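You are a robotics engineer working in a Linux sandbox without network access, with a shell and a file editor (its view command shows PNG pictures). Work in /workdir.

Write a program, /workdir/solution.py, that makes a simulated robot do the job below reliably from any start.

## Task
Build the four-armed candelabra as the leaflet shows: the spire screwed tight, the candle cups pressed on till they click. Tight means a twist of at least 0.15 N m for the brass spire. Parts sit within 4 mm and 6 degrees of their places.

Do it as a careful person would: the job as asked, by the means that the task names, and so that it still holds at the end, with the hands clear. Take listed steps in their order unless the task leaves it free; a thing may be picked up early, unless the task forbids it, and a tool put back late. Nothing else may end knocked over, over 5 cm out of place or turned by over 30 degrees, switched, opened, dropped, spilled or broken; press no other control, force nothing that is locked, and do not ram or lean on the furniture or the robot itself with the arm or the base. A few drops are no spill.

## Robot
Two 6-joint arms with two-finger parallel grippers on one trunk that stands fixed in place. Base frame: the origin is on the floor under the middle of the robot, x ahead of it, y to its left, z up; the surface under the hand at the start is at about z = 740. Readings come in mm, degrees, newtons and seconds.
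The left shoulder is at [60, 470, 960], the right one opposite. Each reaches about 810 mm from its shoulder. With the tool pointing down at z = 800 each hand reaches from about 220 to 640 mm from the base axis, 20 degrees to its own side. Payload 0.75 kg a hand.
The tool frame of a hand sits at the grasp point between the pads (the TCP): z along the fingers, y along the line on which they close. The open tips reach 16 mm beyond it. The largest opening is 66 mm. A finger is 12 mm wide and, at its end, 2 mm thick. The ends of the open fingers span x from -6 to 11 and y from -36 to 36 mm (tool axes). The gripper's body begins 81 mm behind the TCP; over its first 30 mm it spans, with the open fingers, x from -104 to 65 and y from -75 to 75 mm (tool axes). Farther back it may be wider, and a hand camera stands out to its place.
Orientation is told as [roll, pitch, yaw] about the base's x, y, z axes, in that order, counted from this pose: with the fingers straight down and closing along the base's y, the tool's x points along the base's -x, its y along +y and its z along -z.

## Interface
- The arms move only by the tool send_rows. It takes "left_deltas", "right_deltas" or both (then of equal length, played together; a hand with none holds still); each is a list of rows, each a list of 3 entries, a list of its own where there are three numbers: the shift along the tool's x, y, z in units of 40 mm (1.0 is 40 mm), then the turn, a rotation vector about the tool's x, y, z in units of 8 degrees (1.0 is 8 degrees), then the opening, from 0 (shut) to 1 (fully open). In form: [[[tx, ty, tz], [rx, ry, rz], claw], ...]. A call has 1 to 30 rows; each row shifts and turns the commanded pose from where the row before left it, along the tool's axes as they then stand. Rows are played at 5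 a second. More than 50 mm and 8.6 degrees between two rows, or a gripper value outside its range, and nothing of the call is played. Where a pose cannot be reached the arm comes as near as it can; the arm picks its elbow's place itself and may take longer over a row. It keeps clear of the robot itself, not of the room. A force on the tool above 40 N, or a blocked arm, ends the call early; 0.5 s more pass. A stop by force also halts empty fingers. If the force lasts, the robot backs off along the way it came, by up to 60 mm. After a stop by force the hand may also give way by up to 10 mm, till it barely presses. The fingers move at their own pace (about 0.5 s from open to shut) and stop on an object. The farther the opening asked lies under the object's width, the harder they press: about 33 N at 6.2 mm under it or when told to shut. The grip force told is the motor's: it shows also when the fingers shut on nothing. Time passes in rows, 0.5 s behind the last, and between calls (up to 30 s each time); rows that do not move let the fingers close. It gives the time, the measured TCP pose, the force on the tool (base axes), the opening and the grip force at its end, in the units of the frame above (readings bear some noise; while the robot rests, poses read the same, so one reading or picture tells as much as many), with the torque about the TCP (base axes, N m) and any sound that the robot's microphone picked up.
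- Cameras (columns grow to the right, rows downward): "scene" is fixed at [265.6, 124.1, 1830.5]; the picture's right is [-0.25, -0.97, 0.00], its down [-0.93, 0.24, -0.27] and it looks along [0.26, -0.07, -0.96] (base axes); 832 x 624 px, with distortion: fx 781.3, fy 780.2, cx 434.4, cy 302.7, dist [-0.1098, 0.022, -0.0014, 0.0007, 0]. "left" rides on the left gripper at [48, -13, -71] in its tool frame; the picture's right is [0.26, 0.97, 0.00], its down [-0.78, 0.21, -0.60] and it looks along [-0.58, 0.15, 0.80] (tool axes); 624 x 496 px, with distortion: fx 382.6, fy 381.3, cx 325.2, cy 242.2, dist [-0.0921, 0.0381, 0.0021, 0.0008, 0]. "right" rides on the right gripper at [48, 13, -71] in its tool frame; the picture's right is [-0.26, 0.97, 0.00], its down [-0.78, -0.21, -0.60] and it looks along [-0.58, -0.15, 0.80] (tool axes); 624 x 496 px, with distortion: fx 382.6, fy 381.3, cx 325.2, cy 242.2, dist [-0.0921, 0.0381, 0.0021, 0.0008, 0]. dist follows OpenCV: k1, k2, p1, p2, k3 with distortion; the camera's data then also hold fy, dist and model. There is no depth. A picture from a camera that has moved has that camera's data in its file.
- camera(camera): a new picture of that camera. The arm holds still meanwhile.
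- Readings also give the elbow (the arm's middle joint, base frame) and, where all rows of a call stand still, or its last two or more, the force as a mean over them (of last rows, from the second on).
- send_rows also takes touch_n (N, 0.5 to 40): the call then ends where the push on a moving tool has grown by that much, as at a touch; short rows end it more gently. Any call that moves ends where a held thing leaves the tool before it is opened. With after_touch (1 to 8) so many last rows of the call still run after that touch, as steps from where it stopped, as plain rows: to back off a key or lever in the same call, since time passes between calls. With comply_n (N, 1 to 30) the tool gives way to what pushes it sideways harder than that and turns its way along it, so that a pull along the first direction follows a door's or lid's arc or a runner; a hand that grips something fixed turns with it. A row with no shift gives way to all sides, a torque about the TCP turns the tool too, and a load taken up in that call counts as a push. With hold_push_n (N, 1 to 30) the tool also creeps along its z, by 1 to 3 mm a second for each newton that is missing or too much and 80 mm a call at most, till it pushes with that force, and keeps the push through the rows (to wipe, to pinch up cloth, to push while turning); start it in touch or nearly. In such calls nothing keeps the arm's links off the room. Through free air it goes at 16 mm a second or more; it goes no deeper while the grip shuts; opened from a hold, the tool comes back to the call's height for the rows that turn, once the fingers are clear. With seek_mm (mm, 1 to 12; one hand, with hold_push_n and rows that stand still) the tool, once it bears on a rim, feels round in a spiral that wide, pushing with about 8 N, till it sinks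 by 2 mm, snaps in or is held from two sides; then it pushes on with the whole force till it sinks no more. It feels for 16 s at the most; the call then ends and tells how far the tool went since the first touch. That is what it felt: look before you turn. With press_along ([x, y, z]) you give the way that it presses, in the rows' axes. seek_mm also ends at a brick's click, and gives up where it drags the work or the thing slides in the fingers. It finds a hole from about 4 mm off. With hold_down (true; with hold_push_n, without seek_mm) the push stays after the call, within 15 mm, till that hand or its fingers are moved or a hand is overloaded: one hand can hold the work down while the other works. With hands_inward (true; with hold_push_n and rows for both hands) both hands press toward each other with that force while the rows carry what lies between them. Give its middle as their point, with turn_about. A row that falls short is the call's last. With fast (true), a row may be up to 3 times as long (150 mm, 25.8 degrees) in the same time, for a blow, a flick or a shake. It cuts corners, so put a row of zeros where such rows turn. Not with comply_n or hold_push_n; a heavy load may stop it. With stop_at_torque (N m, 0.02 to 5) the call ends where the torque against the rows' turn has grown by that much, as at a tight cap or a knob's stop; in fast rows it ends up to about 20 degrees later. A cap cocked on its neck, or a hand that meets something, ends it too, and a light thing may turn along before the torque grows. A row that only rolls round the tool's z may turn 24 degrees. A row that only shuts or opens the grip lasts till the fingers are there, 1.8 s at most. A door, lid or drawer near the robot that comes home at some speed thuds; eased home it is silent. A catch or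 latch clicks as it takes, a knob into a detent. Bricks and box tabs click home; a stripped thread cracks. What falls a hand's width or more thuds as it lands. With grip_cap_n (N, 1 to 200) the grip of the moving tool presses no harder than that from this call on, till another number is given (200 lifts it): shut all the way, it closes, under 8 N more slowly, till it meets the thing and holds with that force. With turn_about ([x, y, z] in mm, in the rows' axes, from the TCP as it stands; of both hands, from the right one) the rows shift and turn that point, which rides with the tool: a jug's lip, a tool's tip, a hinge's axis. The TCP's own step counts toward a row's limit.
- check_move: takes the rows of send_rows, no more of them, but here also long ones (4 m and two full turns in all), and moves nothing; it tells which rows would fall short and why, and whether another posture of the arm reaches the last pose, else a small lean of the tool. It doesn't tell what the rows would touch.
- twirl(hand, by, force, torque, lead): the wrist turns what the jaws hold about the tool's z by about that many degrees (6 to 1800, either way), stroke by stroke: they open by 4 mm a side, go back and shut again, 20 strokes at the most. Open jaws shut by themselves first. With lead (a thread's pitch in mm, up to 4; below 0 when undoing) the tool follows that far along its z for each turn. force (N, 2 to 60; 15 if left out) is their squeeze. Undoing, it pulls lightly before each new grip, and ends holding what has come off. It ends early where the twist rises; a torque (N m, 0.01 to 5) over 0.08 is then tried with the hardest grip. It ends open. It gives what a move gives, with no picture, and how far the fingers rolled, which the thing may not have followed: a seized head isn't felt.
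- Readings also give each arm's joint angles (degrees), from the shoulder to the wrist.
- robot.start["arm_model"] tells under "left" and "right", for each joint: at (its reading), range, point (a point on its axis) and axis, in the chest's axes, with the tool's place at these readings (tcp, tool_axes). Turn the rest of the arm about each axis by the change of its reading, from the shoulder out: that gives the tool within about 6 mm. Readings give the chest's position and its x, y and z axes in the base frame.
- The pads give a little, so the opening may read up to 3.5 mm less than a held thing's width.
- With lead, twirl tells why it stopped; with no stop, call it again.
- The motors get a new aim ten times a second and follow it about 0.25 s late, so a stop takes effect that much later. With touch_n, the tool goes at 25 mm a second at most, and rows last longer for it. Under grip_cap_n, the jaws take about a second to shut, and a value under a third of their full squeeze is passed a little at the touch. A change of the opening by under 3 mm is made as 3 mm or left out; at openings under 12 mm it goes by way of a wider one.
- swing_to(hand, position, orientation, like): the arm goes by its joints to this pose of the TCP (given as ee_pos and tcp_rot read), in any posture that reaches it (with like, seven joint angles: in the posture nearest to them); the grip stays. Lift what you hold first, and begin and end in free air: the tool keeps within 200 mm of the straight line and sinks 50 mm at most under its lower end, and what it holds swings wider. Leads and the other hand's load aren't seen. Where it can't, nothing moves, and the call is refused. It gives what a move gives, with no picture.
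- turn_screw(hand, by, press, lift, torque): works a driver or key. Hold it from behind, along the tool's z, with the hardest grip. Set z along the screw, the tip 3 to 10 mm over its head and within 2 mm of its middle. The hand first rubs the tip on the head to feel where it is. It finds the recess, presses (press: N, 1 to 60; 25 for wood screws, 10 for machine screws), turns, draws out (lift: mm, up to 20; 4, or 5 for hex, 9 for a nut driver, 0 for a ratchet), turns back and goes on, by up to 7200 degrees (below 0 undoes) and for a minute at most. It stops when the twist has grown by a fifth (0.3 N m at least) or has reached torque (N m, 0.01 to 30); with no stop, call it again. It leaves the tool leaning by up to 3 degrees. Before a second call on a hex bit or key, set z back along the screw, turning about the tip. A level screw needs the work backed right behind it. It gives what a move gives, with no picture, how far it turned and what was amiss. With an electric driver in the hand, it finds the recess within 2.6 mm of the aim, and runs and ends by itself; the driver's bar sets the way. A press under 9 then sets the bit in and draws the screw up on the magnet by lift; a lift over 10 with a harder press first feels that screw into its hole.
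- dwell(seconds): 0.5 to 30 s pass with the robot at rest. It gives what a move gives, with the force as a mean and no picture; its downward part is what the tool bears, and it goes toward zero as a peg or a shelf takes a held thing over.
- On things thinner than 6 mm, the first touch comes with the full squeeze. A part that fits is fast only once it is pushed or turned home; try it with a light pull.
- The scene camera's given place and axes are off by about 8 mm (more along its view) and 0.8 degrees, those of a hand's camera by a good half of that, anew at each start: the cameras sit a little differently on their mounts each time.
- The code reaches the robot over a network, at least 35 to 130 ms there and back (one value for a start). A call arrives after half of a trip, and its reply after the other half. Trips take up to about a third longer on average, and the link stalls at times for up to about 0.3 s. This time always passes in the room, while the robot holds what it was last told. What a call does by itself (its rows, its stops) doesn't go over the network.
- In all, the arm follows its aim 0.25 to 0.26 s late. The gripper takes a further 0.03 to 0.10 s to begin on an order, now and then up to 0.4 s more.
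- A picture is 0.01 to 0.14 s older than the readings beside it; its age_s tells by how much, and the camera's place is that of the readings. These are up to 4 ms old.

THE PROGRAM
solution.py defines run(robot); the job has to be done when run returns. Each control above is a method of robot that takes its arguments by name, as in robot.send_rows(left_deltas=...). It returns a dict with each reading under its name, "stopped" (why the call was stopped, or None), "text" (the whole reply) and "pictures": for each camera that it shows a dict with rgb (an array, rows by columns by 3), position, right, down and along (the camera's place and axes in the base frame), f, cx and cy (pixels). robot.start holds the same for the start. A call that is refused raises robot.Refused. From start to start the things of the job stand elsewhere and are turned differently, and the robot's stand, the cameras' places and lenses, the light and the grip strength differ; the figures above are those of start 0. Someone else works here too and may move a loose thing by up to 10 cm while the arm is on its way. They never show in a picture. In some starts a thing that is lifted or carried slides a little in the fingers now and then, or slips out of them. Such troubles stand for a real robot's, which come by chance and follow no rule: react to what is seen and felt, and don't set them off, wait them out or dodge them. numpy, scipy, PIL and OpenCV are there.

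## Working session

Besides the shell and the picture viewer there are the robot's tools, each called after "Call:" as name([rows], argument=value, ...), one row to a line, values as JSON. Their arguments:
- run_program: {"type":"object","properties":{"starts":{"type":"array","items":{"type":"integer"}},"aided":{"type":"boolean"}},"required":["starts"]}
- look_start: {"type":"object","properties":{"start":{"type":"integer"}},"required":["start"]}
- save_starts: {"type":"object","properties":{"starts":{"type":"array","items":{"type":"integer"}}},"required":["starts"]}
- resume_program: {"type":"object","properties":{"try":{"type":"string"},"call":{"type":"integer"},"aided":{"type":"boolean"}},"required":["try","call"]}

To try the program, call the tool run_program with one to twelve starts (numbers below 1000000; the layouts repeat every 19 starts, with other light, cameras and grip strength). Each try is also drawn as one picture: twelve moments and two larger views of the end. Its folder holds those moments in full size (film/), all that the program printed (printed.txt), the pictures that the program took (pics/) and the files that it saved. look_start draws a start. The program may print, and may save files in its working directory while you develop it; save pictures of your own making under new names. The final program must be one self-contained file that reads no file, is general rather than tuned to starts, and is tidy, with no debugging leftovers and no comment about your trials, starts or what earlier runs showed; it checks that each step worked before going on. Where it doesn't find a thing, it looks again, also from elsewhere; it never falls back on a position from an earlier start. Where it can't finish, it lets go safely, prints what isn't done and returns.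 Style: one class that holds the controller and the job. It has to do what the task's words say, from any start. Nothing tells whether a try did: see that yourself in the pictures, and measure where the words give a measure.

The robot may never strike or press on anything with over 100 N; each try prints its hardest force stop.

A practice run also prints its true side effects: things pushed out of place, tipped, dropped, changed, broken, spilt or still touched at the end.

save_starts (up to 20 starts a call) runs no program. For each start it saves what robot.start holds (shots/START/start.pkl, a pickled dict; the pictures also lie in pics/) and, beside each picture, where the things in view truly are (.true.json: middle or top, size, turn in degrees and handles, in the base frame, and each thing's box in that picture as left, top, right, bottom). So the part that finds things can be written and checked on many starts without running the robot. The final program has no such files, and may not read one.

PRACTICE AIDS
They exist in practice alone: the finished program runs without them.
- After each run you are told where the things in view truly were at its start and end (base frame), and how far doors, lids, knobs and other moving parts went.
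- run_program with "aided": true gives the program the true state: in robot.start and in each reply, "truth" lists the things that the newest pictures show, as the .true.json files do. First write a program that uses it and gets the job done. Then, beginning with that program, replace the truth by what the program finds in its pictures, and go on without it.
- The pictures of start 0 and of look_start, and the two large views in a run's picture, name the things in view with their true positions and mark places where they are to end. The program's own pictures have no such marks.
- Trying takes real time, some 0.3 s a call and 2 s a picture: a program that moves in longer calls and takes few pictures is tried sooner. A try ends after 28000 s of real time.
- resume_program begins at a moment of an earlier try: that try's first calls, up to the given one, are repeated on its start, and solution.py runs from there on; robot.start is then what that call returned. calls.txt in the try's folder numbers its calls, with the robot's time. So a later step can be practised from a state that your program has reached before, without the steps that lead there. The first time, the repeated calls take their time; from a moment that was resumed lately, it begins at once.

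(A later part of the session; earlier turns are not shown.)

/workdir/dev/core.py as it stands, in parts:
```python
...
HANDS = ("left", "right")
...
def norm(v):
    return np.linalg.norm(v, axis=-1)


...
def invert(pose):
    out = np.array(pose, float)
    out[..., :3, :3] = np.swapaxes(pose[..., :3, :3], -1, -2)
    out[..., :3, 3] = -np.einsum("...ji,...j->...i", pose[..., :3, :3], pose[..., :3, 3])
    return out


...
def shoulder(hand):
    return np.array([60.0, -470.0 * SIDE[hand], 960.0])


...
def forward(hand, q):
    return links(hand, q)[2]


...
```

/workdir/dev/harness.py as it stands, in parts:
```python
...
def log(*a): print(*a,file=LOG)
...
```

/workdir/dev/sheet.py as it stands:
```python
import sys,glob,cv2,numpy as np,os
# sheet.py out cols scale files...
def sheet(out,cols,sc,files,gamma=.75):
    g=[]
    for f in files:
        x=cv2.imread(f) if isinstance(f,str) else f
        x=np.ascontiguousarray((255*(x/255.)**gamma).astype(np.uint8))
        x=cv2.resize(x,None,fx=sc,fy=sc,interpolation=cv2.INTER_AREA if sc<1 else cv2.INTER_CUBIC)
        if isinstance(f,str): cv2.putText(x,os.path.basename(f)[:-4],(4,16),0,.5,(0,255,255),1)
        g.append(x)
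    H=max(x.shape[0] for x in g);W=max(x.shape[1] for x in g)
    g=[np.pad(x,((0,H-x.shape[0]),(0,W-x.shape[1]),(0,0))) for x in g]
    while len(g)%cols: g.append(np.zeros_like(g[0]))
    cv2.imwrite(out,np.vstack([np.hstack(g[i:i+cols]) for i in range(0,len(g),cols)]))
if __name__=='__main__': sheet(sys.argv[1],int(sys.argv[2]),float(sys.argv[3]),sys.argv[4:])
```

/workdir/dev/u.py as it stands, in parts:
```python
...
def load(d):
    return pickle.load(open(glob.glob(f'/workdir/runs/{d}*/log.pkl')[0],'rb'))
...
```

```bash
cd /workdir && cat src/o_job.py dev/harness.py dev/exp6.py dev/mk.sh dev/ed.py
```

```text
    # ------------------------------------------------------------ going and looking

    def moved(self, hand, stopped):
        """Makes sure that a move has ended freely, with the load still in the hand."""
        arm = self.arms[hand]
        if arm.held and self.gap(hand) < 0.6 * arm.width - 2:
            part, arm.held = arm.held, None
            part.pose, part.sure = rested(part.kind, self.tool(hand) @ arm.grip, self.tray), False
            raise Trouble(f"the {part.kind} has slipped out")
        if stopped:
            raise Trouble(f"the {hand} arm was stopped: {stopped}")

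    def go(self, hand, goal):
        """Takes the arm to a posture if there is a free way; tells whether there was."""
        path = self.route(hand, goal) if np.isfinite(goal).all() else None
        if path is not None:
            self.moved(hand, self.sweep(hand, path))
        return path is not None

    def park(self, hand):
        return np.abs(self.joints(hand) - PARK).max() < 0.1 or self.go(hand, PARK)

    def travel(self, hand, tool):
        if not self.go(hand, inverse(hand, tool)) and not (self.park(OTHER[hand]) and self.go(hand, inverse(hand, tool))):
            raise Trouble(f"the {hand} arm has no free way")

    def look(self, hand, points, eyes=(), **wishes):
        """A view of the points from another side than from these eyes; an empty list if none can be had."""
        self.arms[hand].opening = OPEN
        for q in self.viewpoints(hand, points, eyes, **wishes):
            if self.go(hand, q):
                return [self.snap(hand)]
        return []

    def eye(self, hand, tool):
        return (tool @ self.mount(hand))[:3, 3]

    def survey(self):
        """Pictures of the whole table from all cameras."""
        views = []
        for hand in HANDS:
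            for q in SURVEY:
                views += [self.snap(hand)] if self.go(hand, q) else []
            self.park(hand)
        return [self.snap("scene")] + views

    def search(self, views, low=TABLE_LOW, high=TABLE_HIGH):
        """Looks for the parts whose places are not known."""
        volume = metal_volume(views, low, high)
        cells = np.argwhere(volume)
        x, y, z = carry(invert(self.leaflet), low + cells * CELL).T
        volume[tuple(cells[(x > 0.57 * z - 4) & (np.abs(y) < 230) | (over_floor(self.tray, low + cells * CELL) < -1)].T)] = 0
        known = [p for p in self.standing() if p.sure]
        wanted = {kind: count - sum(p.kind == kind and p.sure for p in self.parts) for kind, count in COUNT.items()}
        for found in find_parts(views, wanted, volume, low, known, self.tray):
            missed = [p for p in self.parts if p.kind == found.kind and not p.sure]
            if missed:
                part = min(missed, key=lambda p: norm(p.pose[:3, 3] - found.pose[:3, 3]))
                part.pose, part.sure = found.pose, True
            else:
                self.parts.append(SimpleNamespace(kind=found.kind, pose=found.pose, sure=True, failures=0))

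    def refit(self, part, views):
        """Fits a loose part to new views; returns by how many mm it was off. It counts as missing if they don't show it."""
        cover, before = cover_of(self.standing(part)), part.pose
        fits = [judge(part.kind, before, views, cover, self.tray, spans, 220) for spans in ((3, 2, 1.5), (9, 7, 5, 3, 2, 1.5))]
        best = max(fits, key=lambda p: p.merit)
        best = max([best] + [judge(part.kind, pose, views, cover, self.tray, (3, 2, 1.5), 220) for pose in look_alikes(best)[1:]],
                   key=lambda p: p.merit * (1.03 if p is best else 1))
        if best.merit < LEAST_MERIT:
            part.sure = False
            raise Trouble(f"the {part.kind} is not where it was")
        part.pose = best.pose if SHAPES[part.kind].folds else nearest_like(part.kind, best.pose, before)
        return norm(carry(part.pose, SHAPES[part.kind].inner) - carry(before, SHAPES[part.kind].inner)).max()

    def held_belief(self, hand, doubt=1.0):
        """Where the held part is; it can slide along the pads and turn, most easily about the line on which they close."""
        arm, tool = self.arms[hand], self.tool(hand)
        return belief(SHAPES[arm.held.kind], tool @ arm.grip, doubt * np.array([2, 0.5, 2, 0.04, 0.12, 0.04]),
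                      tool @ shift(PAD_MIDDLE, 0, 8))

    # ------------------------------------------------------------ taking and setting down

    def grip(self, hand, opening, **options):
        arm = self.arms[hand]
        arm.opening = opening
        return self.play(hand, self.rows_to(hand, [arm.command] * 4), **options)

    def take(self, part, move, plan):
        """Looks at a part, planning anew if it lies otherwise than thought, and lifts it. Returns the hand."""
        views, shape = [], SHAPES[part.kind]
        for _ in range(4):
            hand, grasp = move.hand, invert(part.pose) @ move.start @ move.grasp
            arm, hover = self.arms[hand], part.pose @ grasp @ shift(0, 0, -HOVER)
            self.park(OTHER[hand])
            views = views or self.look(hand, carry(part.pose, shape.inner), [self.eye(hand, hover)])
            arm.opening = OPEN
            self.travel(hand, hover)
            views.append(self.snap(hand))
            if self.refit(part, views) < 2.5:
                break
            move = plan()
            if not move:
                raise Trouble(f"the {part.kind} cannot be taken as it lies")
        else:
            raise Trouble(f"the {part.kind} does not lie still")
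        tool, arm.opening = part.pose @ grasp, move.opening
        self.moved(hand, self.glide(hand, tool @ shift(0, 0, -24)))
        self.settle(hand, tool @ shift(0, 0, -24), 1.5, 1)
        self.moved(hand, self.glide(hand, tool, 6, free=False))
        self.grip(hand, 0)
        if not -4 < self.gap(hand) - move.width < 3.5:
            self.grip(hand, move.opening)
            self.glide(hand, tool @ shift(0, 0, -HOVER))
            raise Trouble(f"the fingers have missed the {part.kind}")
        arm.held, arm.grip, arm.width, arm.release, arm.firm = part, invert(grasp), move.width, move.opening, move.firm
        self.moved(hand, self.glide(hand, shift(0, 0, LIFT) @ tool, 7, free=False))
        seen = fit([self.held_belief(hand)], [self.snap(hand)], (6, 4, 2, 1.5), cover_of(self.standing()))
        arm.grip, part.pose = invert(self.tool(hand)) @ seen.pose, seen.pose
        return hand

    def let_go(self, hand):
        """Opens the fingers and draws them back."""
        arm = self.arms[hand]
        part, tool = arm.held, self.tool(hand)
        part.pose, arm.held = tool @ arm.grip, None
        self.play(hand, self.rows_to(hand, [arm.q - SAG * gravity_torque(hand, arm.q)]))
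        self.grip(hand, arm.release)
        self.moved(hand, self.glide(hand, tool @ shift(0, 0, -HOVER), 7, free=False))

    def set_down(self, hand, pose):
        arm = self.arms[hand]
        part, tool = arm.held, pose @ invert(arm.grip)
        self.travel(hand, shift(0, 0, LIFT - 10) @ tool)
        seen = fit([self.held_belief(hand)], [self.snap(hand)], (6, 4, 2, 1.5), cover_of(self.standing()))
        arm.grip = invert(self.tool(hand)) @ seen.pose
        tool = (pose if SHAPES[part.kind].folds else nearest_like(part.kind, pose, seen.pose)) @ invert(arm.grip)
        self.moved(hand, self.glide(hand, shift(0, 0, 8) @ tool, 8))
        self.moved(hand, self.glide(hand, shift(0, 0, -2.5) @ tool, 3, free=False))
        self.let_go(hand)
        part.pose = rested(part.kind, part.pose, self.tray)

    # ------------------------------------------------------------ putting a part on its seat

    def follow_work(self, views, others=()):
        """Fits the candelabra, as far as it is built, to new views; returns how far it has moved, as a pose."""
        foot = self.built[0].pose
        shape = solid([moved(SHAPES[p.kind], invert(foot) @ p.pose) for p in self.built], rod=True)
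        work = belief(shape, foot, (4, 4, 1.5, 0.004, 0.004, 0.02), foot)
        fit([work, *others], views, (8, 5, 3, 2), cover_of([]), [0.2] + [1.5] * (len(views) - 1), 400)
        if work.support < LEAST_SUPPORT:
            raise Trouble("the candelabra is not where it was")
        change = work.pose @ invert(foot)
        for part in self.built:
            part.pose = change @ part.pose
        return change

    def sight(self, hand, goal, slide, hosts, views):
        """Measures the held part and the mouth of its seat in the same views; returns the goal as it truly lies."""
        arm, frame = self.arms[hand], hosts[0].pose
        held = self.held_belief(hand)
        if hosts is self.built:
            goal, frame = self.follow_work(views, [held]) @ goal, hosts[0].pose
        mouth = goal @ shift(0, 0, 0 if arm.held.kind == "arm" else slide)
        centre, cover = (invert(frame) @ mouth)[:3, 3], cover_of(self.standing())
        shape = solid([cropped(moved(SHAPES[p.kind], invert(frame) @ p.pose), centre, MOUTH_RANGE) for p in hosts],
                      rod=hosts is self.built)
        seat = belief(shape, frame, (2, 2, 1.5, 0.015, 0.015, 0.015), mouth)
        fit([seat, held], views, (4, 2.5, 1.5, 1), cover[norm(cover - mouth[:3, 3]) > MOUTH_RANGE + 6],
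            [0.2] + [1.5] * (len(views) - 1), 300)
        arm.grip = invert(self.tool(hand)) @ held.pose
        goal = seat.pose @ invert(frame) @ goal
        return goal if SHAPES[arm.held.kind].folds else nearest_like(arm.held.kind, goal, held.pose)

    def height_over(self, hand, goal):
        """Where the held part's leading end is, in the axes of its goal."""
        arm = self.arms[hand]
        end = shift(0, 0, -TENON * (arm.held.kind == "arm"))
        return (invert(goal @ end) @ self.tool(hand) @ arm.grip @ end)[:3, 3]

    def slide_on(self, hand, goal, slide):
        """Lowers the held part along its seat's axis, feeling about where it catches. Tells how far from home it is."""
        arm, caught = self.arms[hand], 0
        while caught < 9:
            height = self.height_over(hand, goal)[2]
            aim = max(height - (5 if caught else 9 if height > slide - 22 else 36), -3)
            angle, reach = 2.4 * caught, np.interp(caught, [1, 2, 8], [0, 1, 2.2])
            twist = rad(0.7 * caught) * (-1) ** caught * (SHAPES[arm.held.kind].folds > 0)
            target = goal @ shift(reach * np.cos(angle), reach * np.sin(angle), aim) @ turn(2, twist)
            self.moved(hand, self.glide(hand, target @ invert(arm.grip), 3 if height - aim < 10 else 6, free=False))
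            reached = self.height_over(hand, goal)[2]
            if reached < 1.5:
                break
            caught = caught + 1 if reached > aim + 2.5 else 0
        return reached

    def put_on(self, hand, goal, slide, hosts):
        """Puts the held part on its seat, while the other hand watches from the side."""
        arm, helper, eyes = self.arms[hand], OTHER[hand], []
        part = arm.held
        self.travel(hand, goal @ shift(0, 0, slide + 12) @ invert(arm.grip))
        for _ in range(3):
            way = goal @ shift(0, 0, np.linspace(0, slide, 4)) @ invert(arm.grip)
            avoid = [block_obstacle(*b) for tool in [*way, way[0] @ shift(0, 0, -HOVER)] for b in arm_blocks(hand, inverse(hand, tool), OPEN)[:7]
                     if np.isfinite(b[1]).all()]
            mouth = carry(goal, lattice([-5, 5], [-5, 5], np.array([-3, 4, 11]) + (0 if part.kind == "arm" else slide)))
            side = self.look(helper, mouth, eyes + [self.eye(hand, self.tool(hand))], heights=(8, 20, 35), avoid=avoid)
            eyes += [view.pose[:3, 3] for view in side]
            for again in range(3):
                views = [self.snap(hand)] + ([self.snap(helper) for _ in side] if again else side)
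                goal = self.sight(hand, goal, slide, hosts, views)
                near = norm(self.height_over(hand, goal) - [0, 0, slide + 4]) < 3
                self.settle(hand, goal @ shift(0, 0, slide + 4) @ invert(arm.grip))
                if near:
                    break
            if self.slide_on(hand, goal, slide) < (slide + 1 if part.kind in ("spire", "cup") else 0.4 * slide):
                self.let_go(hand)
                return goal, [self.snap(hand)] + [self.snap(helper) for _ in side]
            self.moved(hand, self.glide(hand, goal @ shift(0, 0, slide + 12) @ invert(arm.grip), 6, free=False))
        raise Trouble(f"the {part.kind} does not go on")

    def measure_seat(self, part, goal, views):
        """Fits a part that was put on, and tells where it is in the axes of its seat; None if it isn't there."""
        seen = belief(SHAPES[part.kind], part.pose, (1.5, 1.5, 4, 0.04, 0.04, 0.04))
        goal = self.follow_work(views, [seen]) @ goal
        part.pose = seen.pose
        return (invert(goal) @ seen.pose)[:3, 3] if seen.support > LEAST_SUPPORT else None

    # ------------------------------------------------------------ the steps

    def open_seats(self, kind):
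        """The seats that wait for a part of this kind, the hardest to reach first."""
        if kind == "foot":
            return [self.site]
        host, seats, _ = SEATS[kind]
        seats = [p.pose @ seat for p in self.built if p.kind == host for seat in seats]
        seats = [s for s in seats if all(p.kind != kind or norm(p.pose[:2, 3] - s[:2, 3]) > 15 for p in self.built)]
        return sorted(seats, key=lambda s: -norm(s[:3, 3] - shoulder("left" if kind == "arm" else "right")))

    def loose(self, kind):
        return [p for p in self.parts if p.kind == kind and p.sure and not any(p is b for b in self.built)]

    def advance(self, kind):
        """Moves one part of this kind onto its seat, or nearer to that."""
        goals, slide = np.array(self.open_seats(kind)[:1]), 20 if kind == "foot" else SEATS[kind][2]
        move = part = None
        for regrasp in (False, True):
            for candidate in self.loose(kind):
                better = self.plan_move(candidate, goals, slide + 12, move.score if move else -12, regrasp)
                move, part = (better, candidate) if better else (move, part)
        if move:
            hand = self.take(part, move, lambda: self.plan_move(part, goals, slide + 12))
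        else:
            raise Trouble(f"no {kind} can be taken")
        move = self.plan_move(part, goals, slide + 12, -30)
        if not move:
            raise Trouble(f"the {kind} cannot be put anywhere")
        if kind == "foot":
            self.set_down(hand, move.end)
            self.built.append(part)
        elif move.goal is not None:
            goal, views = self.put_on(hand, move.end, slide, self.built)
            self.offset = self.measure_seat(part, goal, views)
            self.built.append(part)
        elif kind == "arm" and move.end[2, 2] > 0.9:
            self.put_on(hand, move.end, TENON, [self.rack])
        else:
            self.set_down(hand, move.end)

    def get_ready(self):
        """Calibrates the robot and finds the tray, the leaflet and the parts."""
        for hand in HANDS:
            self.moved(hand, self.sweep(hand, [PARK]))
        views = self.survey()
        marks = self.calibrate(views).marks
        self.tray, self.leaflet = find_tray(views), find_leaflet(marks)
        self.furniture = furniture(self.tray, self.leaflet)
        self.rack = SimpleNamespace(kind="rack", pose=self.tray @ RACK_PLACE, sure=True)
        self.parts.append(self.rack)
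        self.search(views)
        self.site = facing(self.tray[:3, 2], np.array([1.0, 0, 0]), [325, 10, self.floor_at(np.array([325, 10]))])


import pickle, time, os, traceback, glob
np.set_printoptions(precision=1, suppress=True, linewidth=200)
cv2.setNumThreads(1)
LOG=open('log.txt','a',buffering=1)
def log(*a): print(*a,file=LOG)
FITS=[]
_fit=fit
def fit(beliefs,*a,**k):
    before=[b.pose for b in beliefs]; r=_fit(beliefs,*a,**k); FITS.append((beliefs,before)); del FITS[:-12]; return r
def _overlay(v,items,centre,radius,size=330):
    c,d=project(v,centre[None]); r=min(radius*v.lens[0,0]/max(d[0],30),330); s=size/2/r; M=np.array([[s,0,size/2-s*c[0,0]],[0,s,size/2-s*c[0,1]]])
    im=cv2.warpAffine(np.ascontiguousarray(v.rgb[...,::-1]),M,(size,size),flags=cv2.INTER_CUBIC)
    for (sh,T),col in zip(items,((0,0,255),(255,255,0),(0,255,0))):
        P,A,O=outline(sh,carry(invert(T),v.pose[None,:3,3])[0],int(150*max(1,sh.reach/radius)**1.5)); P=carry(T,P)
        if len(P):
            for p in project(v,P[in_sight(v,P)])[0]@M[:,:2].T+M[:,2]: cv2.circle(im,(int(p[0]*16),int(p[1]*16)),14,col,-1,cv2.LINE_AA,4)
    return im
def sd(a,b): d=step_between(a,b); return f'{d[:3]}{np.degrees(d[3:])}'
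def tilt(T): return round(float(np.degrees(np.arccos(-T[2,2]))))
class Dev(CandelabraBuilder):
    def __init__(self, robot):
        self.all_views=[]; self.calls=[]; self.t0=time.time(); self.ncall=0; self.nfig=0; super().__init__(robot); os.makedirs('fig',exist_ok=True)
    def say(self,*a): log(f'[{self.ncall}]',*a)
    def fig(self,label,views,items,centre,radius):
        if not views: return
        im=np.hstack([_overlay(v,items,centre,radius) for v in views[-3:]]); self.nfig+=1
        cv2.putText(im,f'{self.ncall} {label}',(4,16),0,.55,(255,255,255),2); cv2.imwrite(f'fig/{self.ncall:04d}_{self.nfig:03d}_{label}.jpg',im)
    def call(self, control, **a):
        self.ncall+=1; r=super().call(control, **a)
        self.calls.append((self.ncall,control,{k:v for k,v in a.items() if 'deltas' not in k},{k:v for k,v in r.items() if k not in('pictures','truth')},{h:(x.q,x.command) for h,x in self.arms.items()}))
        if r['stopped']: self.say('   STOP',control,r['stopped'])
        for k in r:
            if 'sound' in k or 'hear' in k: self.say('   SOUND',r[k])
        return r
    def snap(self, camera):
        self.ncall+=1; v=super().snap(camera); v.ncall=self.ncall; w=copy(v); w.rgb=w.blocks=None; w.maps=[]; self.all_views.append(w); return v
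    def calibrate(self,views):
        r=super().calibrate(views); self.say('calib',r.sightings,'jitter',np.sqrt((r.jitter[:,:3]**2).mean()).round(2)); return r
    def refit(self,part,views):
        before=part.pose; merits=[]; global judge; j=judge
        def spy(*a,**k): r=j(*a,**k); merits.append(round(float(r.merit),2)); return r
        judge=spy
        try: return super().refit(part,views)
        finally:
            judge=j; sh=SHAPES[part.kind]; self.say('  refit',part.kind,merits,sd(before@shift(*sh.middle),part.pose@shift(*sh.middle)),f'low {over_floor(self.tray,carry(part.pose,sh.cloud[:,:3])).min():.1f}')
            self.fig('refit_'+part.kind,views,[(sh,part.pose)],carry(part.pose,sh.middle[None])[0],sh.reach*1.3)
    def take(self,part,move,plan):
        self.say('take',part.kind,part.pose[:3,3].round(),move.hand,'tilt',tilt(move.start@move.grasp),tilt(move.end@move.grasp),f'w {move.width:.1f} score {move.score:.1f}','seat' if move.goal is not None else 'rest',f't={time.time()-self.t0:.0f}')
        h=super().take(part,move,plan); (b,),(T,)=FITS[-1]; self.say(f'  held gap {self.gap(h):.1f} F {self.reply[h+"_grip_force"]} sup {b.support:.2f} n {b.count}',sd(np.eye(4),b.motion))
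        self.fig('held_'+part.kind,b.views,[(b.shape,b.pose)],carry(b.pose,b.shape.middle[None])[0],b.shape.reach*1.3); return h
    def follow_work(self,views,others=()):
        try: return super().follow_work(views,others)
        finally:
            b=FITS[-1][0][0]; self.say(f'  work sup {b.support:.2f} n {b.count}',sd(np.eye(4),b.motion),'slack',*[(a.pose-v.pose)[:3,3] for a,v in zip(b.views[1:],views[1:])])
    def sight(self,hand,goal,slide,hosts,views):
        g=super().sight(hand,goal,slide,hosts,views); s,h=FITS[-1][0]; a=self.arms[hand]
        self.say(f'  sight seat {s.support:.2f}/{s.count}',sd(np.eye(4),s.motion),f'held {h.support:.2f}/{h.count}',sd(np.eye(4),h.motion),'at',self.height_over(hand,g))
        self.fig('sight_'+a.held.kind,s.views,[(s.shape,s.pose),(h.shape,h.pose)],s.pivot[:3,3]+[0,0,6],40); return g
    def slide_on(self,hand,goal,slide):
        self.trace=(hand,goal); self.steps=[self.height_over(hand,goal)]
        try: return super().slide_on(hand,goal,slide)
        finally: self.trace=None; self.say('  slide',slide,*self.steps)
    trace=None
    def glide(self,hand,*a,**k):
        r=super().glide(hand,*a,**k)
        if self.trace and self.arms[hand].held: self.steps.append(self.height_over(*self.trace))
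        return r
    def measure_seat(self,part,goal,views):
        r=super().measure_seat(part,goal,views); w,s=FITS[-1][0]; self.say('  seated',part.kind,r,f'sup {s.support:.2f}/{s.count}',np.degrees(step_between(goal,part.pose)[3:]))
        self.fig('seated_'+part.kind,s.views,[(w.shape,w.pose),(s.shape,s.pose)],carry(s.pose,s.shape.middle[None])[0],max(45,s.shape.reach*1.3)); return r
    def set_down(self,hand,pose):
        self.say('  set down',pose[:3,3].round(),tilt(pose@invert(self.arms[hand].grip))); return super().set_down(hand,pose)
    KEEP=('arms','scene_errors','casts','sample_views','tray','leaflet','rack','site','parts','built','ncall')
    def save(self):
        for v in self.sample_views.values(): v.maps=[]; v.blocks=None
        pickle.dump({k:getattr(self,k) for k in self.KEEP},open(f'state_{self.ncall}.pkl','wb')); self.say('state saved')
    def restore(self,run,call):
        self.__dict__.update(pickle.load(open(glob.glob(f'/workdir/runs/{run}*/state_{call}.pkl')[0],'rb'))); self.furniture=furniture(self.tray,self.leaflet)
        self.call('dwell',seconds=.5)
    def dump(self, name='log.pkl'):
        pickle.dump(dict(views=self.all_views,calls=self.calls,arms=self.arms,scene=self.scene_errors,casts=self.casts),open(name,'wb'))
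def run(robot):
    b=Dev(robot)
    try:
        b.get_ready(); b.say('found',len(b.parts)-1); b.save()
        for kind in ('foot','stem','hub','knop'):
            for i in range(4):
                if any(p.kind==kind for p in b.built): break
                b.advance(kind); b.save()
    except Exception: log(traceback.format_exc())
    finally: b.say(f't={time.time()-b.t0:.0f} cpu={time.process_time():.0f}'); b.dump()
#!/bin/bash
cd /workdir; cat src/[a-y]_*.py > dev/core.py
if [ -n "$1" ]; then (echo 'import os; os.environ["OPENBLAS_NUM_THREADS"]="1"'; cat dev/core.py dev/harness.py "$@") > solution.py; else cat dev/core.py src/z_run.py > solution.py; fi
python3 -m py_compile solution.py
def sub(f,a,b,cnt=1):
    f='/workdir/'+(f if '/' in f else 'src/'+f); s=open(f).read(); assert a in s,(f,a); open(f,'w').write(s.replace(a,b,cnt))
def between(f,a,b,new):
    f='/workdir/'+(f if '/' in f else 'src/'+f); s=open(f).read(); i=s.index(a); j=s.index(b,i+1) if b else len(s); open(f,'w').write(s[:i]+new+s[j:])
```

```bash
cd /workdir && cat runs/015_start7/log.txt | head -40; tail -15 runs/015_start7/calls.txt; python3 -c "
import pickle,numpy as np,sys
sys.path.insert(0,'dev')
from core import *
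np.set_printoptions(precision=1,suppress=True,linewidth=200)
L=pickle.load(open('runs/015_start7/log.pkl','rb'))
for n,c,a,r,arms in L['calls'][-9:]:
    q,cmd=arms['right']
    print(n,c,a,'meas',forward('right',q)[:3,3],'cmd',forward('right',cmd)[:3,3],np.degrees(q-cmd),r['right_wrist_force'],r.get('right_mean force'),r['right_ft_torque'],r['right_finger_gap'])
print(r['text'])
"
```

```text
[41] calib [425 174 144 175 144 477 328 116 256 238  82 182 204 104 384 342 143 168 203] jitter 0.12
[41] found 17
[41] state saved
[41] take foot [ 506. -106.  748.] right tilt 80 80 w 6.3 score 1.0 seat t=85
[45]   refit foot [1.33, 1.36, 1.31, 1.11, 1.33] [ 0.6 -0.1  0.1][-0.2  0.1  4.2] low -0.2
[48]   refit foot [1.32, 1.32, 1.32, 1.01, 1.31] [-0.1 -0.1 -0.1][0.1 0.  1.4] low -0.3
[53]   held gap 7.1 F 29.9 sup 0.22 n 22 [-0.1  0.1  0.4][ 0.3 -2.1  1.4]
[53]   set down [325.  10. 737.] 82
Traceback (most recent call last):
  File "solution.py", line 1792, in run
    b.advance(kind); b.save()
    ~~~~~~~~~^^^^^^
  File "solution.py", line 1679, in advance
    self.set_down(hand, move.end)
    ~~~~~~~~~~~~~^^^^^^^^^^^^^^^^
  File "solution.py", line 1775, in set_down
    self.say('  set down',pose[:3,3].round(),tilt(pose@invert(self.arms[hand].grip))); return super().set_down(hand,pose)
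                                                                                              ~~~~~~~~~~~~~~~~^^^^^^^^^^^
  File "solution.py", line 1554, in set_down
    self.travel(hand, shift(0, 0, LIFT - 10) @ tool)
    ~~~~~~~~~~~^^^^^^^^^^^^^^^^^^^^^^^^^^^^^^^^^^^^^
  File "solution.py", line 1445, in travel
    raise Trouble(f"the {hand} arm has no free way")
<run_path>.Trouble: the right arm has no free way

[53] t=118 cpu=38
39 69.8 s camera
40 74.7 s send_rows
41 74.8 s camera
42 108.9 s send_rows
43 109.0 s camera
44 114.0 s send_rows
45 114.0 s camera
46 120.8 s send_rows
47 123.8 s send_rows
48 123.8 s camera
49 125.7 s send_rows
50 127.4 s send_rows
51 128.9 s send_rows
52 131.1 s send_rows
53 131.1 s camera
40 send_rows {} meas [ 378.3 -470.8 1126.7] cmd [ 378.2 -471.3 1139.7] [ 0.3  1.1  1.  -0.4  0.3 -0.2] [0.5, 0.3, -5.2] [0.23, 0.36, -4.43] [-0.11, -0.03, 0.08] 66.0
42 send_rows {} meas [451.8 -79.2 841.8] cmd [457.3 -73.8 854.7] [ 0.   0.4  1.7  0.2 -0.5  0. ] [-8.1, -11.5, 1.6] [-7.44, -9.24, 0.81] [0.01, 0.04, 0.04] 66.0
44 send_rows {} meas [ 487.  -155.5  902.8] cmd [ 490.1 -157.2  909.5] [ 0.3  0.5  0.2 -0.3 -0.4  0.3] [1.6, 2.0, 4.4] [1.7, 1.53, 2.86] [-0.22, 0.09, -0.06] 66.0
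46 send_rows {} meas [ 406.6 -232.9  808.4] cmd [453.5 -86.3 921. ] [-12.2  -2.6   4.   52.4  -2.6  23.7] [-6.0, -6.4, 3.0] None [0.17, -0.01, -0.05] 66.0
47 send_rows {} meas [452.5 -92.5 910. ] cmd [453.5 -86.3 921. ] [-0.2  0.4  0.8  1.  -0.3 -0. ] [-4.2, -7.5, 2.7] [-3.94, -7.97, 2.83] [0.15, 0.05, -0.11] 66.0
49 send_rows {} meas [476.1 -96.9 906.3] cmd [480.2 -94.3 917. ] [ 0.2  0.4  1.   0.6 -0.3 -0.5] [-2.9, -5.9, 3.4] [-3.81, -5.66, 3.13] [-0.07, 0.0, -0.16] 22.4
50 send_rows {} meas [ 498.1 -100.4  901.5] cmd [503.5 -97.6 913. ] [ 0.3  0.2  1.5  0.3 -0.3  0.7] [-5.2, -7.6, 3.7] [-5.42, -7.23, 3.26] [0.11, -0.03, -0.17] 22.4
51 send_rows {} meas [497.9 -99.7 901.5] cmd [503.5 -97.6 913. ] [ 0.4  0.4  1.3  0.2 -0.2  0.5] [-7.8, -9.8, 4.1] [-7.49, -8.96, 3.96] [0.16, 0.07, 0.15] 6.8
52 send_rows {} meas [ 495.6 -104.   902.2] cmd [502.8 -99.6 968.5] [ 0.3  5.6  1.5  1.2 -0.9  1. ] [7.7, 13.0, -29.1] [7.26, 12.34, -28.17] [0.35, -0.32, -0.14] 7.1
time_s: 131.1
left_ee_pos: [377.6, 470.9, 1131.2]
left_tcp_rot: [0.1, -20.9, 0.3]
left_wrist_force: [0.2, -0.7, -0.5]
left_mean force: [0.41, 0.22, 0.2]
left_ft_torque: [0.01, 0.0, -0.02]
left_finger_gap: 66.0
left_grip_force: 0.0
left_joint angles: [-0.1, -20.3, 0.0, 99.6, -0.2, 79.9, 0.2]
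left_elbow: [11.8, 469.9, 1262.1]
right_ee_pos: [495.6, -104.0, 902.2]
right_tcp_rot: [12.7, 77.4, -174.8]
right_wrist_force: [7.7, 13.0, -29.1]
right_mean force: [7.26, 12.34, -28.17]
right_ft_torque: [0.35, -0.32, -0.14]
right_finger_gap: 7.1
right_grip_force: 29.9
right_joint angles: [58.3, 40.7, 0.0, 92.0, -97.2, 64.3, -51.0]
right_elbow: [186.1, -265.1, 1148.0]
right joints allow a turn about the tool's z of: [220.0, -120.0]
chest position: [0.2, -0.1, 960.0]
chest axes: [[1.0, 0.0, -0.0002], [0.0, 1.0, 0.0], [0.0002, 0.0, 1.0]]
```

View /workdir/runs/015_start7/film.png

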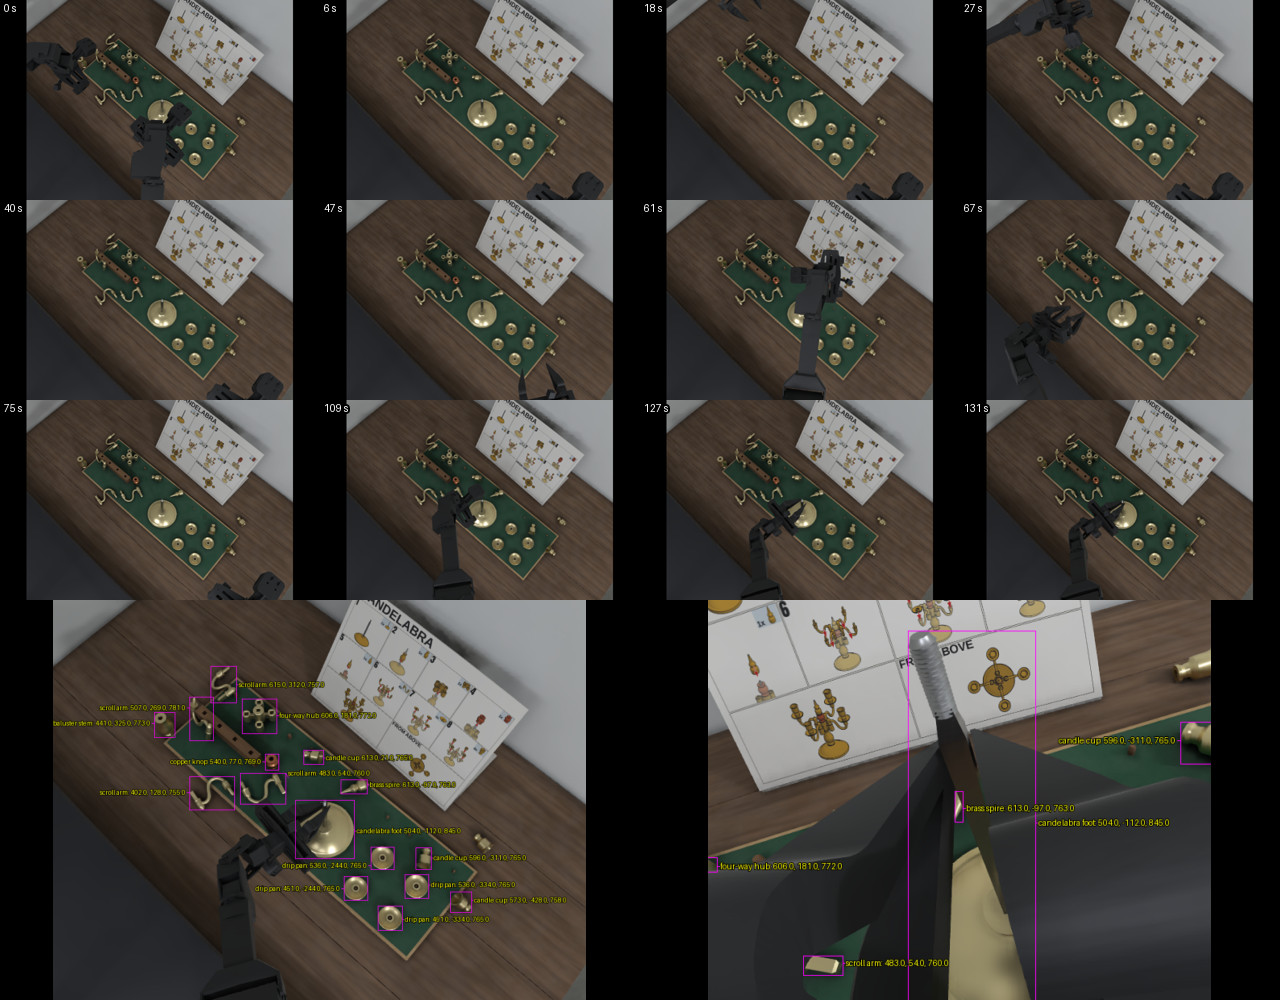

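```bash
cd /workdir && cat dev/u.py dev/p1.py dev/p3.py; ls surv | head -30
```

```text
import os; os.environ["OPENBLAS_NUM_THREADS"]="1"
import sys,pickle,time,json,glob; sys.path.insert(0,'/workdir/dev')
from core import *
from sheet import sheet
np.set_printoptions(precision=1, suppress=True, linewidth=200)
def load(d):
    return pickle.load(open(glob.glob(f'/workdir/runs/{d}*/log.pkl')[0],'rb'))
def bgr(v): return np.ascontiguousarray(v.rgb[...,::-1])
def builder(L):
    b=CandelabraBuilder.__new__(CandelabraBuilder); b.arms=L['arms']; b.scene_errors=L['scene']; b.casts={c:colour_cast([v for v in L['views'][:19] if v.camera==c]) for c in ('scene',)+HANDS}; return b
def oldviews(run,b):
    out={}
    for f in sorted(glob.glob(f'/workdir/runs/{run}/pics/*.png')):
        j=json.load(open(f[:-4]+'.json')); cam=f[:-4].split('_')[-1]
        if cam=='scene': continue
        told=told_camera_pose(j); T=told@invert(b.arms[cam].mount)
        qs=[inverse(cam,T,s) for s in (1,-1)]
        v=SimpleNamespace(camera=cam,rgb=cv2.imread(f)[...,::-1].copy(),lens=np.array([[j['f'],0,j['cx']],[0,j['fy'],j['cy']],[0,0,1.]]),dist=np.array(j['dist'],float),told=told,motors={cam:qs[0],OTHER[cam]:PARK},gaps={h:66 for h in HANDS},maps=None,qs=qs)
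        out[int(os.path.basename(f)[:3])]=b.locate(v)
    return out
def ortho(v,frame,xr,yr,sc=8,grid=5):
    """picture resampled on the frame's x-z plane"""
    xs=np.arange(xr[0],xr[1],1/sc); zs=np.arange(yr[1],yr[0],-1/sc)
    X,Z=np.meshgrid(xs,zs); p,_=project(v,carry(frame,np.c_[X.ravel(),0*X.ravel(),Z.ravel()]))
    im=cv2.remap(bgr(v),p.reshape(X.shape+(2,)).astype(np.float32),None,cv2.INTER_CUBIC); o=im.copy()
    for x in range(int(np.ceil(xr[0]/grid))*grid,int(xr[1]),grid):
        i=int((x-xr[0])*sc); o[:,i]=(255,0,0) if x%10 else (0,0,255)
        if x%10==0: cv2.putText(im,str(x),(i-8,12),0,.4,(0,0,0),1); cv2.putText(o,str(x),(i-8,12),0,.4,(0,0,0),1)
    for z in range(int(np.ceil(yr[0]/grid))*grid+grid,int(yr[1]),grid):
        i=int((yr[1]-z)*sc); o[i]=(255,0,0) if z%10 else (0,0,255)
        if z%10==0: cv2.putText(im,str(z),(0,i),0,.4,(0,0,0),1); cv2.putText(o,str(z),(0,i),0,.4,(0,0,0),1)
    return cv2.addWeighted(im,.65,o,.35,0)
def ray(v,px):
    return unit(np.c_[undistort(v,px),np.ones(len(px))]@v.pose[:3,:3].T)
def onplane(v,px,z):
    r=ray(v,np.array(px,float)); e=v.pose[:3,3]; return e+r*((np.asarray(z)-e[2])/r[:,2])[:,None]
def loadb(d):
    L=load(d); b=builder(L)
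    for v in L['views']: v.maps=[]; b.locate(v)
    return L,b
def overlay(v,items,size=300,pad=1.15,cover=None,whole=False):
    """items: (shape,pose); crop round the first"""
    sh,T=items[0]; c,d=project(v,carry(T,sh.middle[None])); r=sh.reach*v.lens[0,0]/d[0]*pad if not isinstance(pad,tuple) else 0
    if isinstance(pad,tuple): c,d=project(v,carry(T,np.array([pad[:3]],float))); r=pad[3]*v.lens[0,0]/d[0]
    s=size/2/r; M=np.array([[s,0,size/2-s*c[0,0]],[0,s,size/2-s*c[0,1]]]); sz=(size,size)
    if whole: s=whole; M=np.array([[s,0,(s-1)/2],[0,s,(s-1)/2]],float); sz=(int(v.rgb.shape[1]*s),int(v.rgb.shape[0]*s))
    im=cv2.warpAffine(bgr(v),M,sz,flags=cv2.INTER_CUBIC)
    for sh,T in items:
        P,A,O=outline(sh,carry(invert(T),v.pose[None,:3,3])[0],int(max(150,size*.9)) if not isinstance(pad,tuple) else 5000); P=carry(T,P); ok=in_sight(v,P,cover)
        for p,o in zip(project(v,P[ok])[0]@M[:,:2].T+M[:,2],O[ok]): cv2.circle(im,(int(p[0]*16),int(p[1]*16)),14,(0,0,255) if o else (255,0,255),-1,cv2.LINE_AA,4)
    return im
def seen_share(v,sh,T): return in_sight(v,carry(T,sh.cloud[::7,:3])).mean()
KIND={'candelabra foot':'foot','baluster stem':'stem','four-way hub':'hub','copper knop':'knop','brass spire':'spire','scroll arm':'arm','drip pan':'pan','candle cup':'cup'}
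def surv(n):
    L=pickle.load(open(f'/workdir/surv/{n}.pkl','rb')); b=builder(L)
    for v in L['views']: v.maps=[]; b.locate(v)
    T=[]
    for v in L['views']:
        for t in (v.truth or []):
            if not any(norm(np.subtract(t['centre'],o['centre']))<5 for o in T): T.append(t)
    L['truth']=T
    return L,b
from u import *
def world(n):
    L,b=surv(n); D,tr,lf=pickle.load(open(f'surv/{n}_det.pkl','rb'))
    b.tray,b.furniture=tr,furniture(tr,lf); b.parts=[SimpleNamespace(kind=k,pose=T,host=None) for k,T in D]; b.rack=SimpleNamespace(kind='rack',pose=tr@RACK_PLACE,host=None); b.parts.append(b.rack); b.chance=np.random.default_rng(0)
    b.reply={h+'_finger_gap':66 for h in HANDS}; b.sample_views={v.camera:v for v in L['views']}
    for h in HANDS: b.arms[h].q=PARK.copy()
    return b
def tilt(T): return np.degrees(np.arccos(-T[2,2]))
if __name__=='__main__':
  site=eval(sys.argv[1])
  for n in map(int,sys.argv[2:]):
    b=world(n); b.site=shift(*site[:2],b.floor_at(np.array(site[:2],float)))@turn(2,rad(site[2])); s=f'{n}: '; t=time.time(); placed=[]; tot=0
    for kind in ('foot','stem','hub','knop','spire')+('arm',)*4+('pan',)*4+('cup',)*4:
        if kind=='foot': seats=[(None,b.site)]; rise=30
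        else:
            hk,S,L=SEATS[kind]; rise=L+10
            seats=[(h,h.pose@x) for h in placed if h.kind==hk for x in S if not any(p.kind==kind and norm(p.pose[:3,3]-(h.pose@x)[:3,3])<5 for p in placed)]
        seats=sorted(seats,key=lambda x:-norm(x[1][:3,3]-shoulder('left' if kind=='arm' else 'right')))[:1]
        goals=np.array([T for h,T in seats])
        cand=[p for p in b.parts if p.kind==kind and not any(p is x for x in placed)]; s+=' '+(kind[:2]+':' if len(cand)==COUNT[kind] else ''); part=None
        for step in range(4):
            m=None
            for rg in (False,True):
              for p in ([part] if step else cand):
                x=b.plan_move(p,goals,rise,b.room(p),m.score if m else -12,rg)
                if x: m,part=x,p
            if not m: s+='NONE'; tot-=15; part=part or cand[0]; part.pose=seats[0][1]; break
            part.pose=m.end
            s+=f'{m.hand[0].upper()}{tilt(m.start@m.grasp)/10:.0f}{tilt(m.end@m.grasp)/10:.0f}'+(f'({-m.score:.0f})' if m.score<(-1.5 if m.goal is not None else -4.5) else '')
            if not step: tot+=m.score
            if m.goal is not None: break
            s+='>'
        placed.append(part)
    print(s,f'{time.time()-t:.0f}s {tot:.0f}',flush=True)
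from p1 import *
for n in map(int,sys.argv[1:]):
  b=world(n); b.parts=[p for p in b.parts if p.kind not in ('foot',)]; s=f'{n}:'
  for part in sorted(b.parts,key=lambda p:p.kind):
    if part.kind in('pan','rack'): continue
    g=grasps(part.kind); room=b.room(part); c=[]
    for h in HANDS:
        t=b.options(h,part.kind,part.pose[None],g,LIFT); n0=np.isfinite(t.score).sum()
        for e in np.argwhere(np.isfinite(t.score)):
            b.check(t,tuple(e),room)
            if np.isfinite(t.score[t.checked]).sum()>30: break
        c.append((int(n0),int(np.isfinite(t.score[t.checked]).sum())))
    if max(c[0][1],c[1][1])<10:
        m=carry(part.pose,SHAPES[part.kind].middle[None])[0]; low=over_floor(b.tray,carry(part.pose,SHAPES[part.kind].cloud[:,:3])).min()
        t0=time.time(); r=b.plan_fetch(part,room); c.append(r and (round(r.score,1).item(),round(tilt(r.start@r.grasp)),round(r.width),round(time.time()-t0)))
        s+=f' {part.kind}{m.round().astype(int)} z{part.pose[2,2]:.1f} low{low:.1f} {c};'
  print(s,flush=True)
19.pkl
19_det.pkl
20.pkl
20_det.pkl
21.pkl
21_det.pkl
22.pkl
22_det.pkl
23.pkl
23_det.pkl
24.pkl
24_det.pkl
25.pkl
25_det.pkl
26.pkl
26_det.pkl
27.pkl
27_det.pkl
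28.pkl
28_det.pkl
29.pkl
29_det.pkl
30.pkl
30_det.pkl
31.pkl
31_det.pkl
32.pkl
32_det.pkl
33.pkl
33_det.pkl
```

View /workdir/start0/pics/000_scene.png

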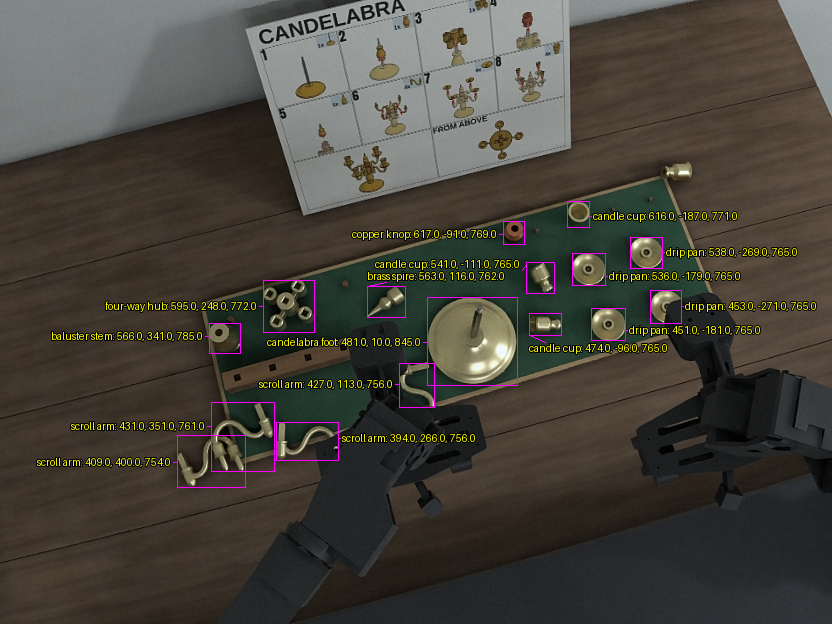

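```bash
cd /workdir && cat > dev/p5.py <<'E'
from u import *
for n in range(19,38):
    D,tr,lf=pickle.load(open(f'surv/{n}_det.pkl','rb'))
    f=[T for k,T in D if k=='foot'][0]; l=invert(tr)@f
    print(n,n%19,f[:3,3].round(),'in tray',l[:3,3].round(),'yaw',round(np.degrees(np.arctan2(f[1,0],f[0,0]))%90),'tilt',np.degrees(np.arccos(f[2,2])).round(1),'tray',tr[:3,3].round(),np.degrees(np.arctan2(tr[1,0],tr[0,0])).round(),'dist',[round(norm(f[:2,3]-shoulder(h)[:2])) for h in HANDS],'leaf',lf[:2,3].round())
E
python3 dev/p5.py
```

```text
19 0 [483.   6. 755.] in tray [-45.  -0.  13.] yaw 85 tilt 0.6 tray [528.   8. 742.] 1.0 dist [627, 637] leaf [728. -13.]
20 1 [491.  17. 755.] in tray [-40.  10.  12.] yaw 84 tilt 0.5 tray [531.   7. 743.] -1.0 dist [625, 651] leaf [ 681. -103.]
21 2 [516. -39. 748.] in tray [-12. -38.  13.] yaw 9 tilt 0.6 tray [527.  -1. 736.] 1.0 dist [683, 627] leaf [ 698. -135.]
22 3 [481. -74. 753.] in tray [-45. -54.  13.] yaw 26 tilt 0.0 tray [525. -18. 741.] 1.0 dist [688, 578] leaf [689.  -3.]
23 4 [403.  35. 749.] in tray [-125.   39.   14.] yaw 48 tilt 9.9 tray [528.  -6. 735.] -1.0 dist [555, 610] leaf [717.  52.]
24 5 [419. -19. 754.] in tray [-119.   -7.   16.] yaw 32 tilt 3.1 tray [538. -14. 739.] -1.0 dist [606, 576] leaf [714. -32.]
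25 6 [425.  62. 754.] in tray [-107.   66.   14.] yaw 35 tilt 1.6 tray [531.  -4. 741.] -0.0 dist [547, 645] leaf [716. -22.]
26 7 [ 506. -107.  749.] in tray [-24. -54.  12.] yaw 80 tilt 0.2 tray [530. -53. 737.] 0.0 dist [729, 575] leaf [725. -69.]
27 8 [407. -21. 753.] in tray [-116.  -17.   15.] yaw 11 tilt 1.8 tray [524.  -4. 738.] 0.0 dist [602, 568] leaf [703.  -2.]
28 9 [447. -38. 749.] in tray [-76. -32.  13.] yaw 79 tilt 0.4 tray [523.  -6. 736.] -0.0 dist [639, 580] leaf [711. -54.]
29 10 [402. -98. 751.] in tray [-127.    6.   12.] yaw 58 tilt 10.2 tray [ 529. -104.  739.] -0.0 dist [663, 505] leaf [ 718. -168.]
30 11 [ 453. -169.  754.] in tray [-79. -64.  13.] yaw 55 tilt 2.8 tray [ 532. -105.  742.] -0.0 dist [750, 495] leaf [ 714. -200.]
31 12 [434.  32. 750.] in tray [-94.  37.  14.] yaw 76 tilt 0.2 tray [529.  -4. 736.] 0.0 dist [576, 626] leaf [707.  69.]
32 13 [428. -48. 754.] in tray [-99. -45.  13.] yaw 63 tilt 0.4 tray [529.  -6. 742.] -2.0 dist [636, 560] leaf [708. -36.]
33 14 [406.  -1. 750.] in tray [-118.   49.   15.] yaw 11 tilt 11.3 tray [525. -49. 735.] 1.0 dist [584, 582] leaf [702. -40.]
34 15 [394.  26. 751.] in tray [-138.   27.   13.] yaw 72 tilt 8.7 tray [533.  -1. 739.] 0.0 dist [556, 598] leaf [717.  11.]
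35 16 [450. -69. 755.] in tray [-85.   6.  14.] yaw 31 tilt 0.5 tray [534. -77. 742.] -1.0 dist [665, 559] leaf [ 717. -132.]
36 17 [399. -49. 752.] in tray [-125.  -28.   13.] yaw 44 tilt 10.3 tray [525. -25. 740.] -2.0 dist [620, 541] leaf [677. -34.]
37 18 [440. -89. 754.] in tray [-93. -37.  14.] yaw 25 tilt 2.4 tray [532. -52. 741.] 0.0 dist [676, 538] leaf [703. -79.]
```

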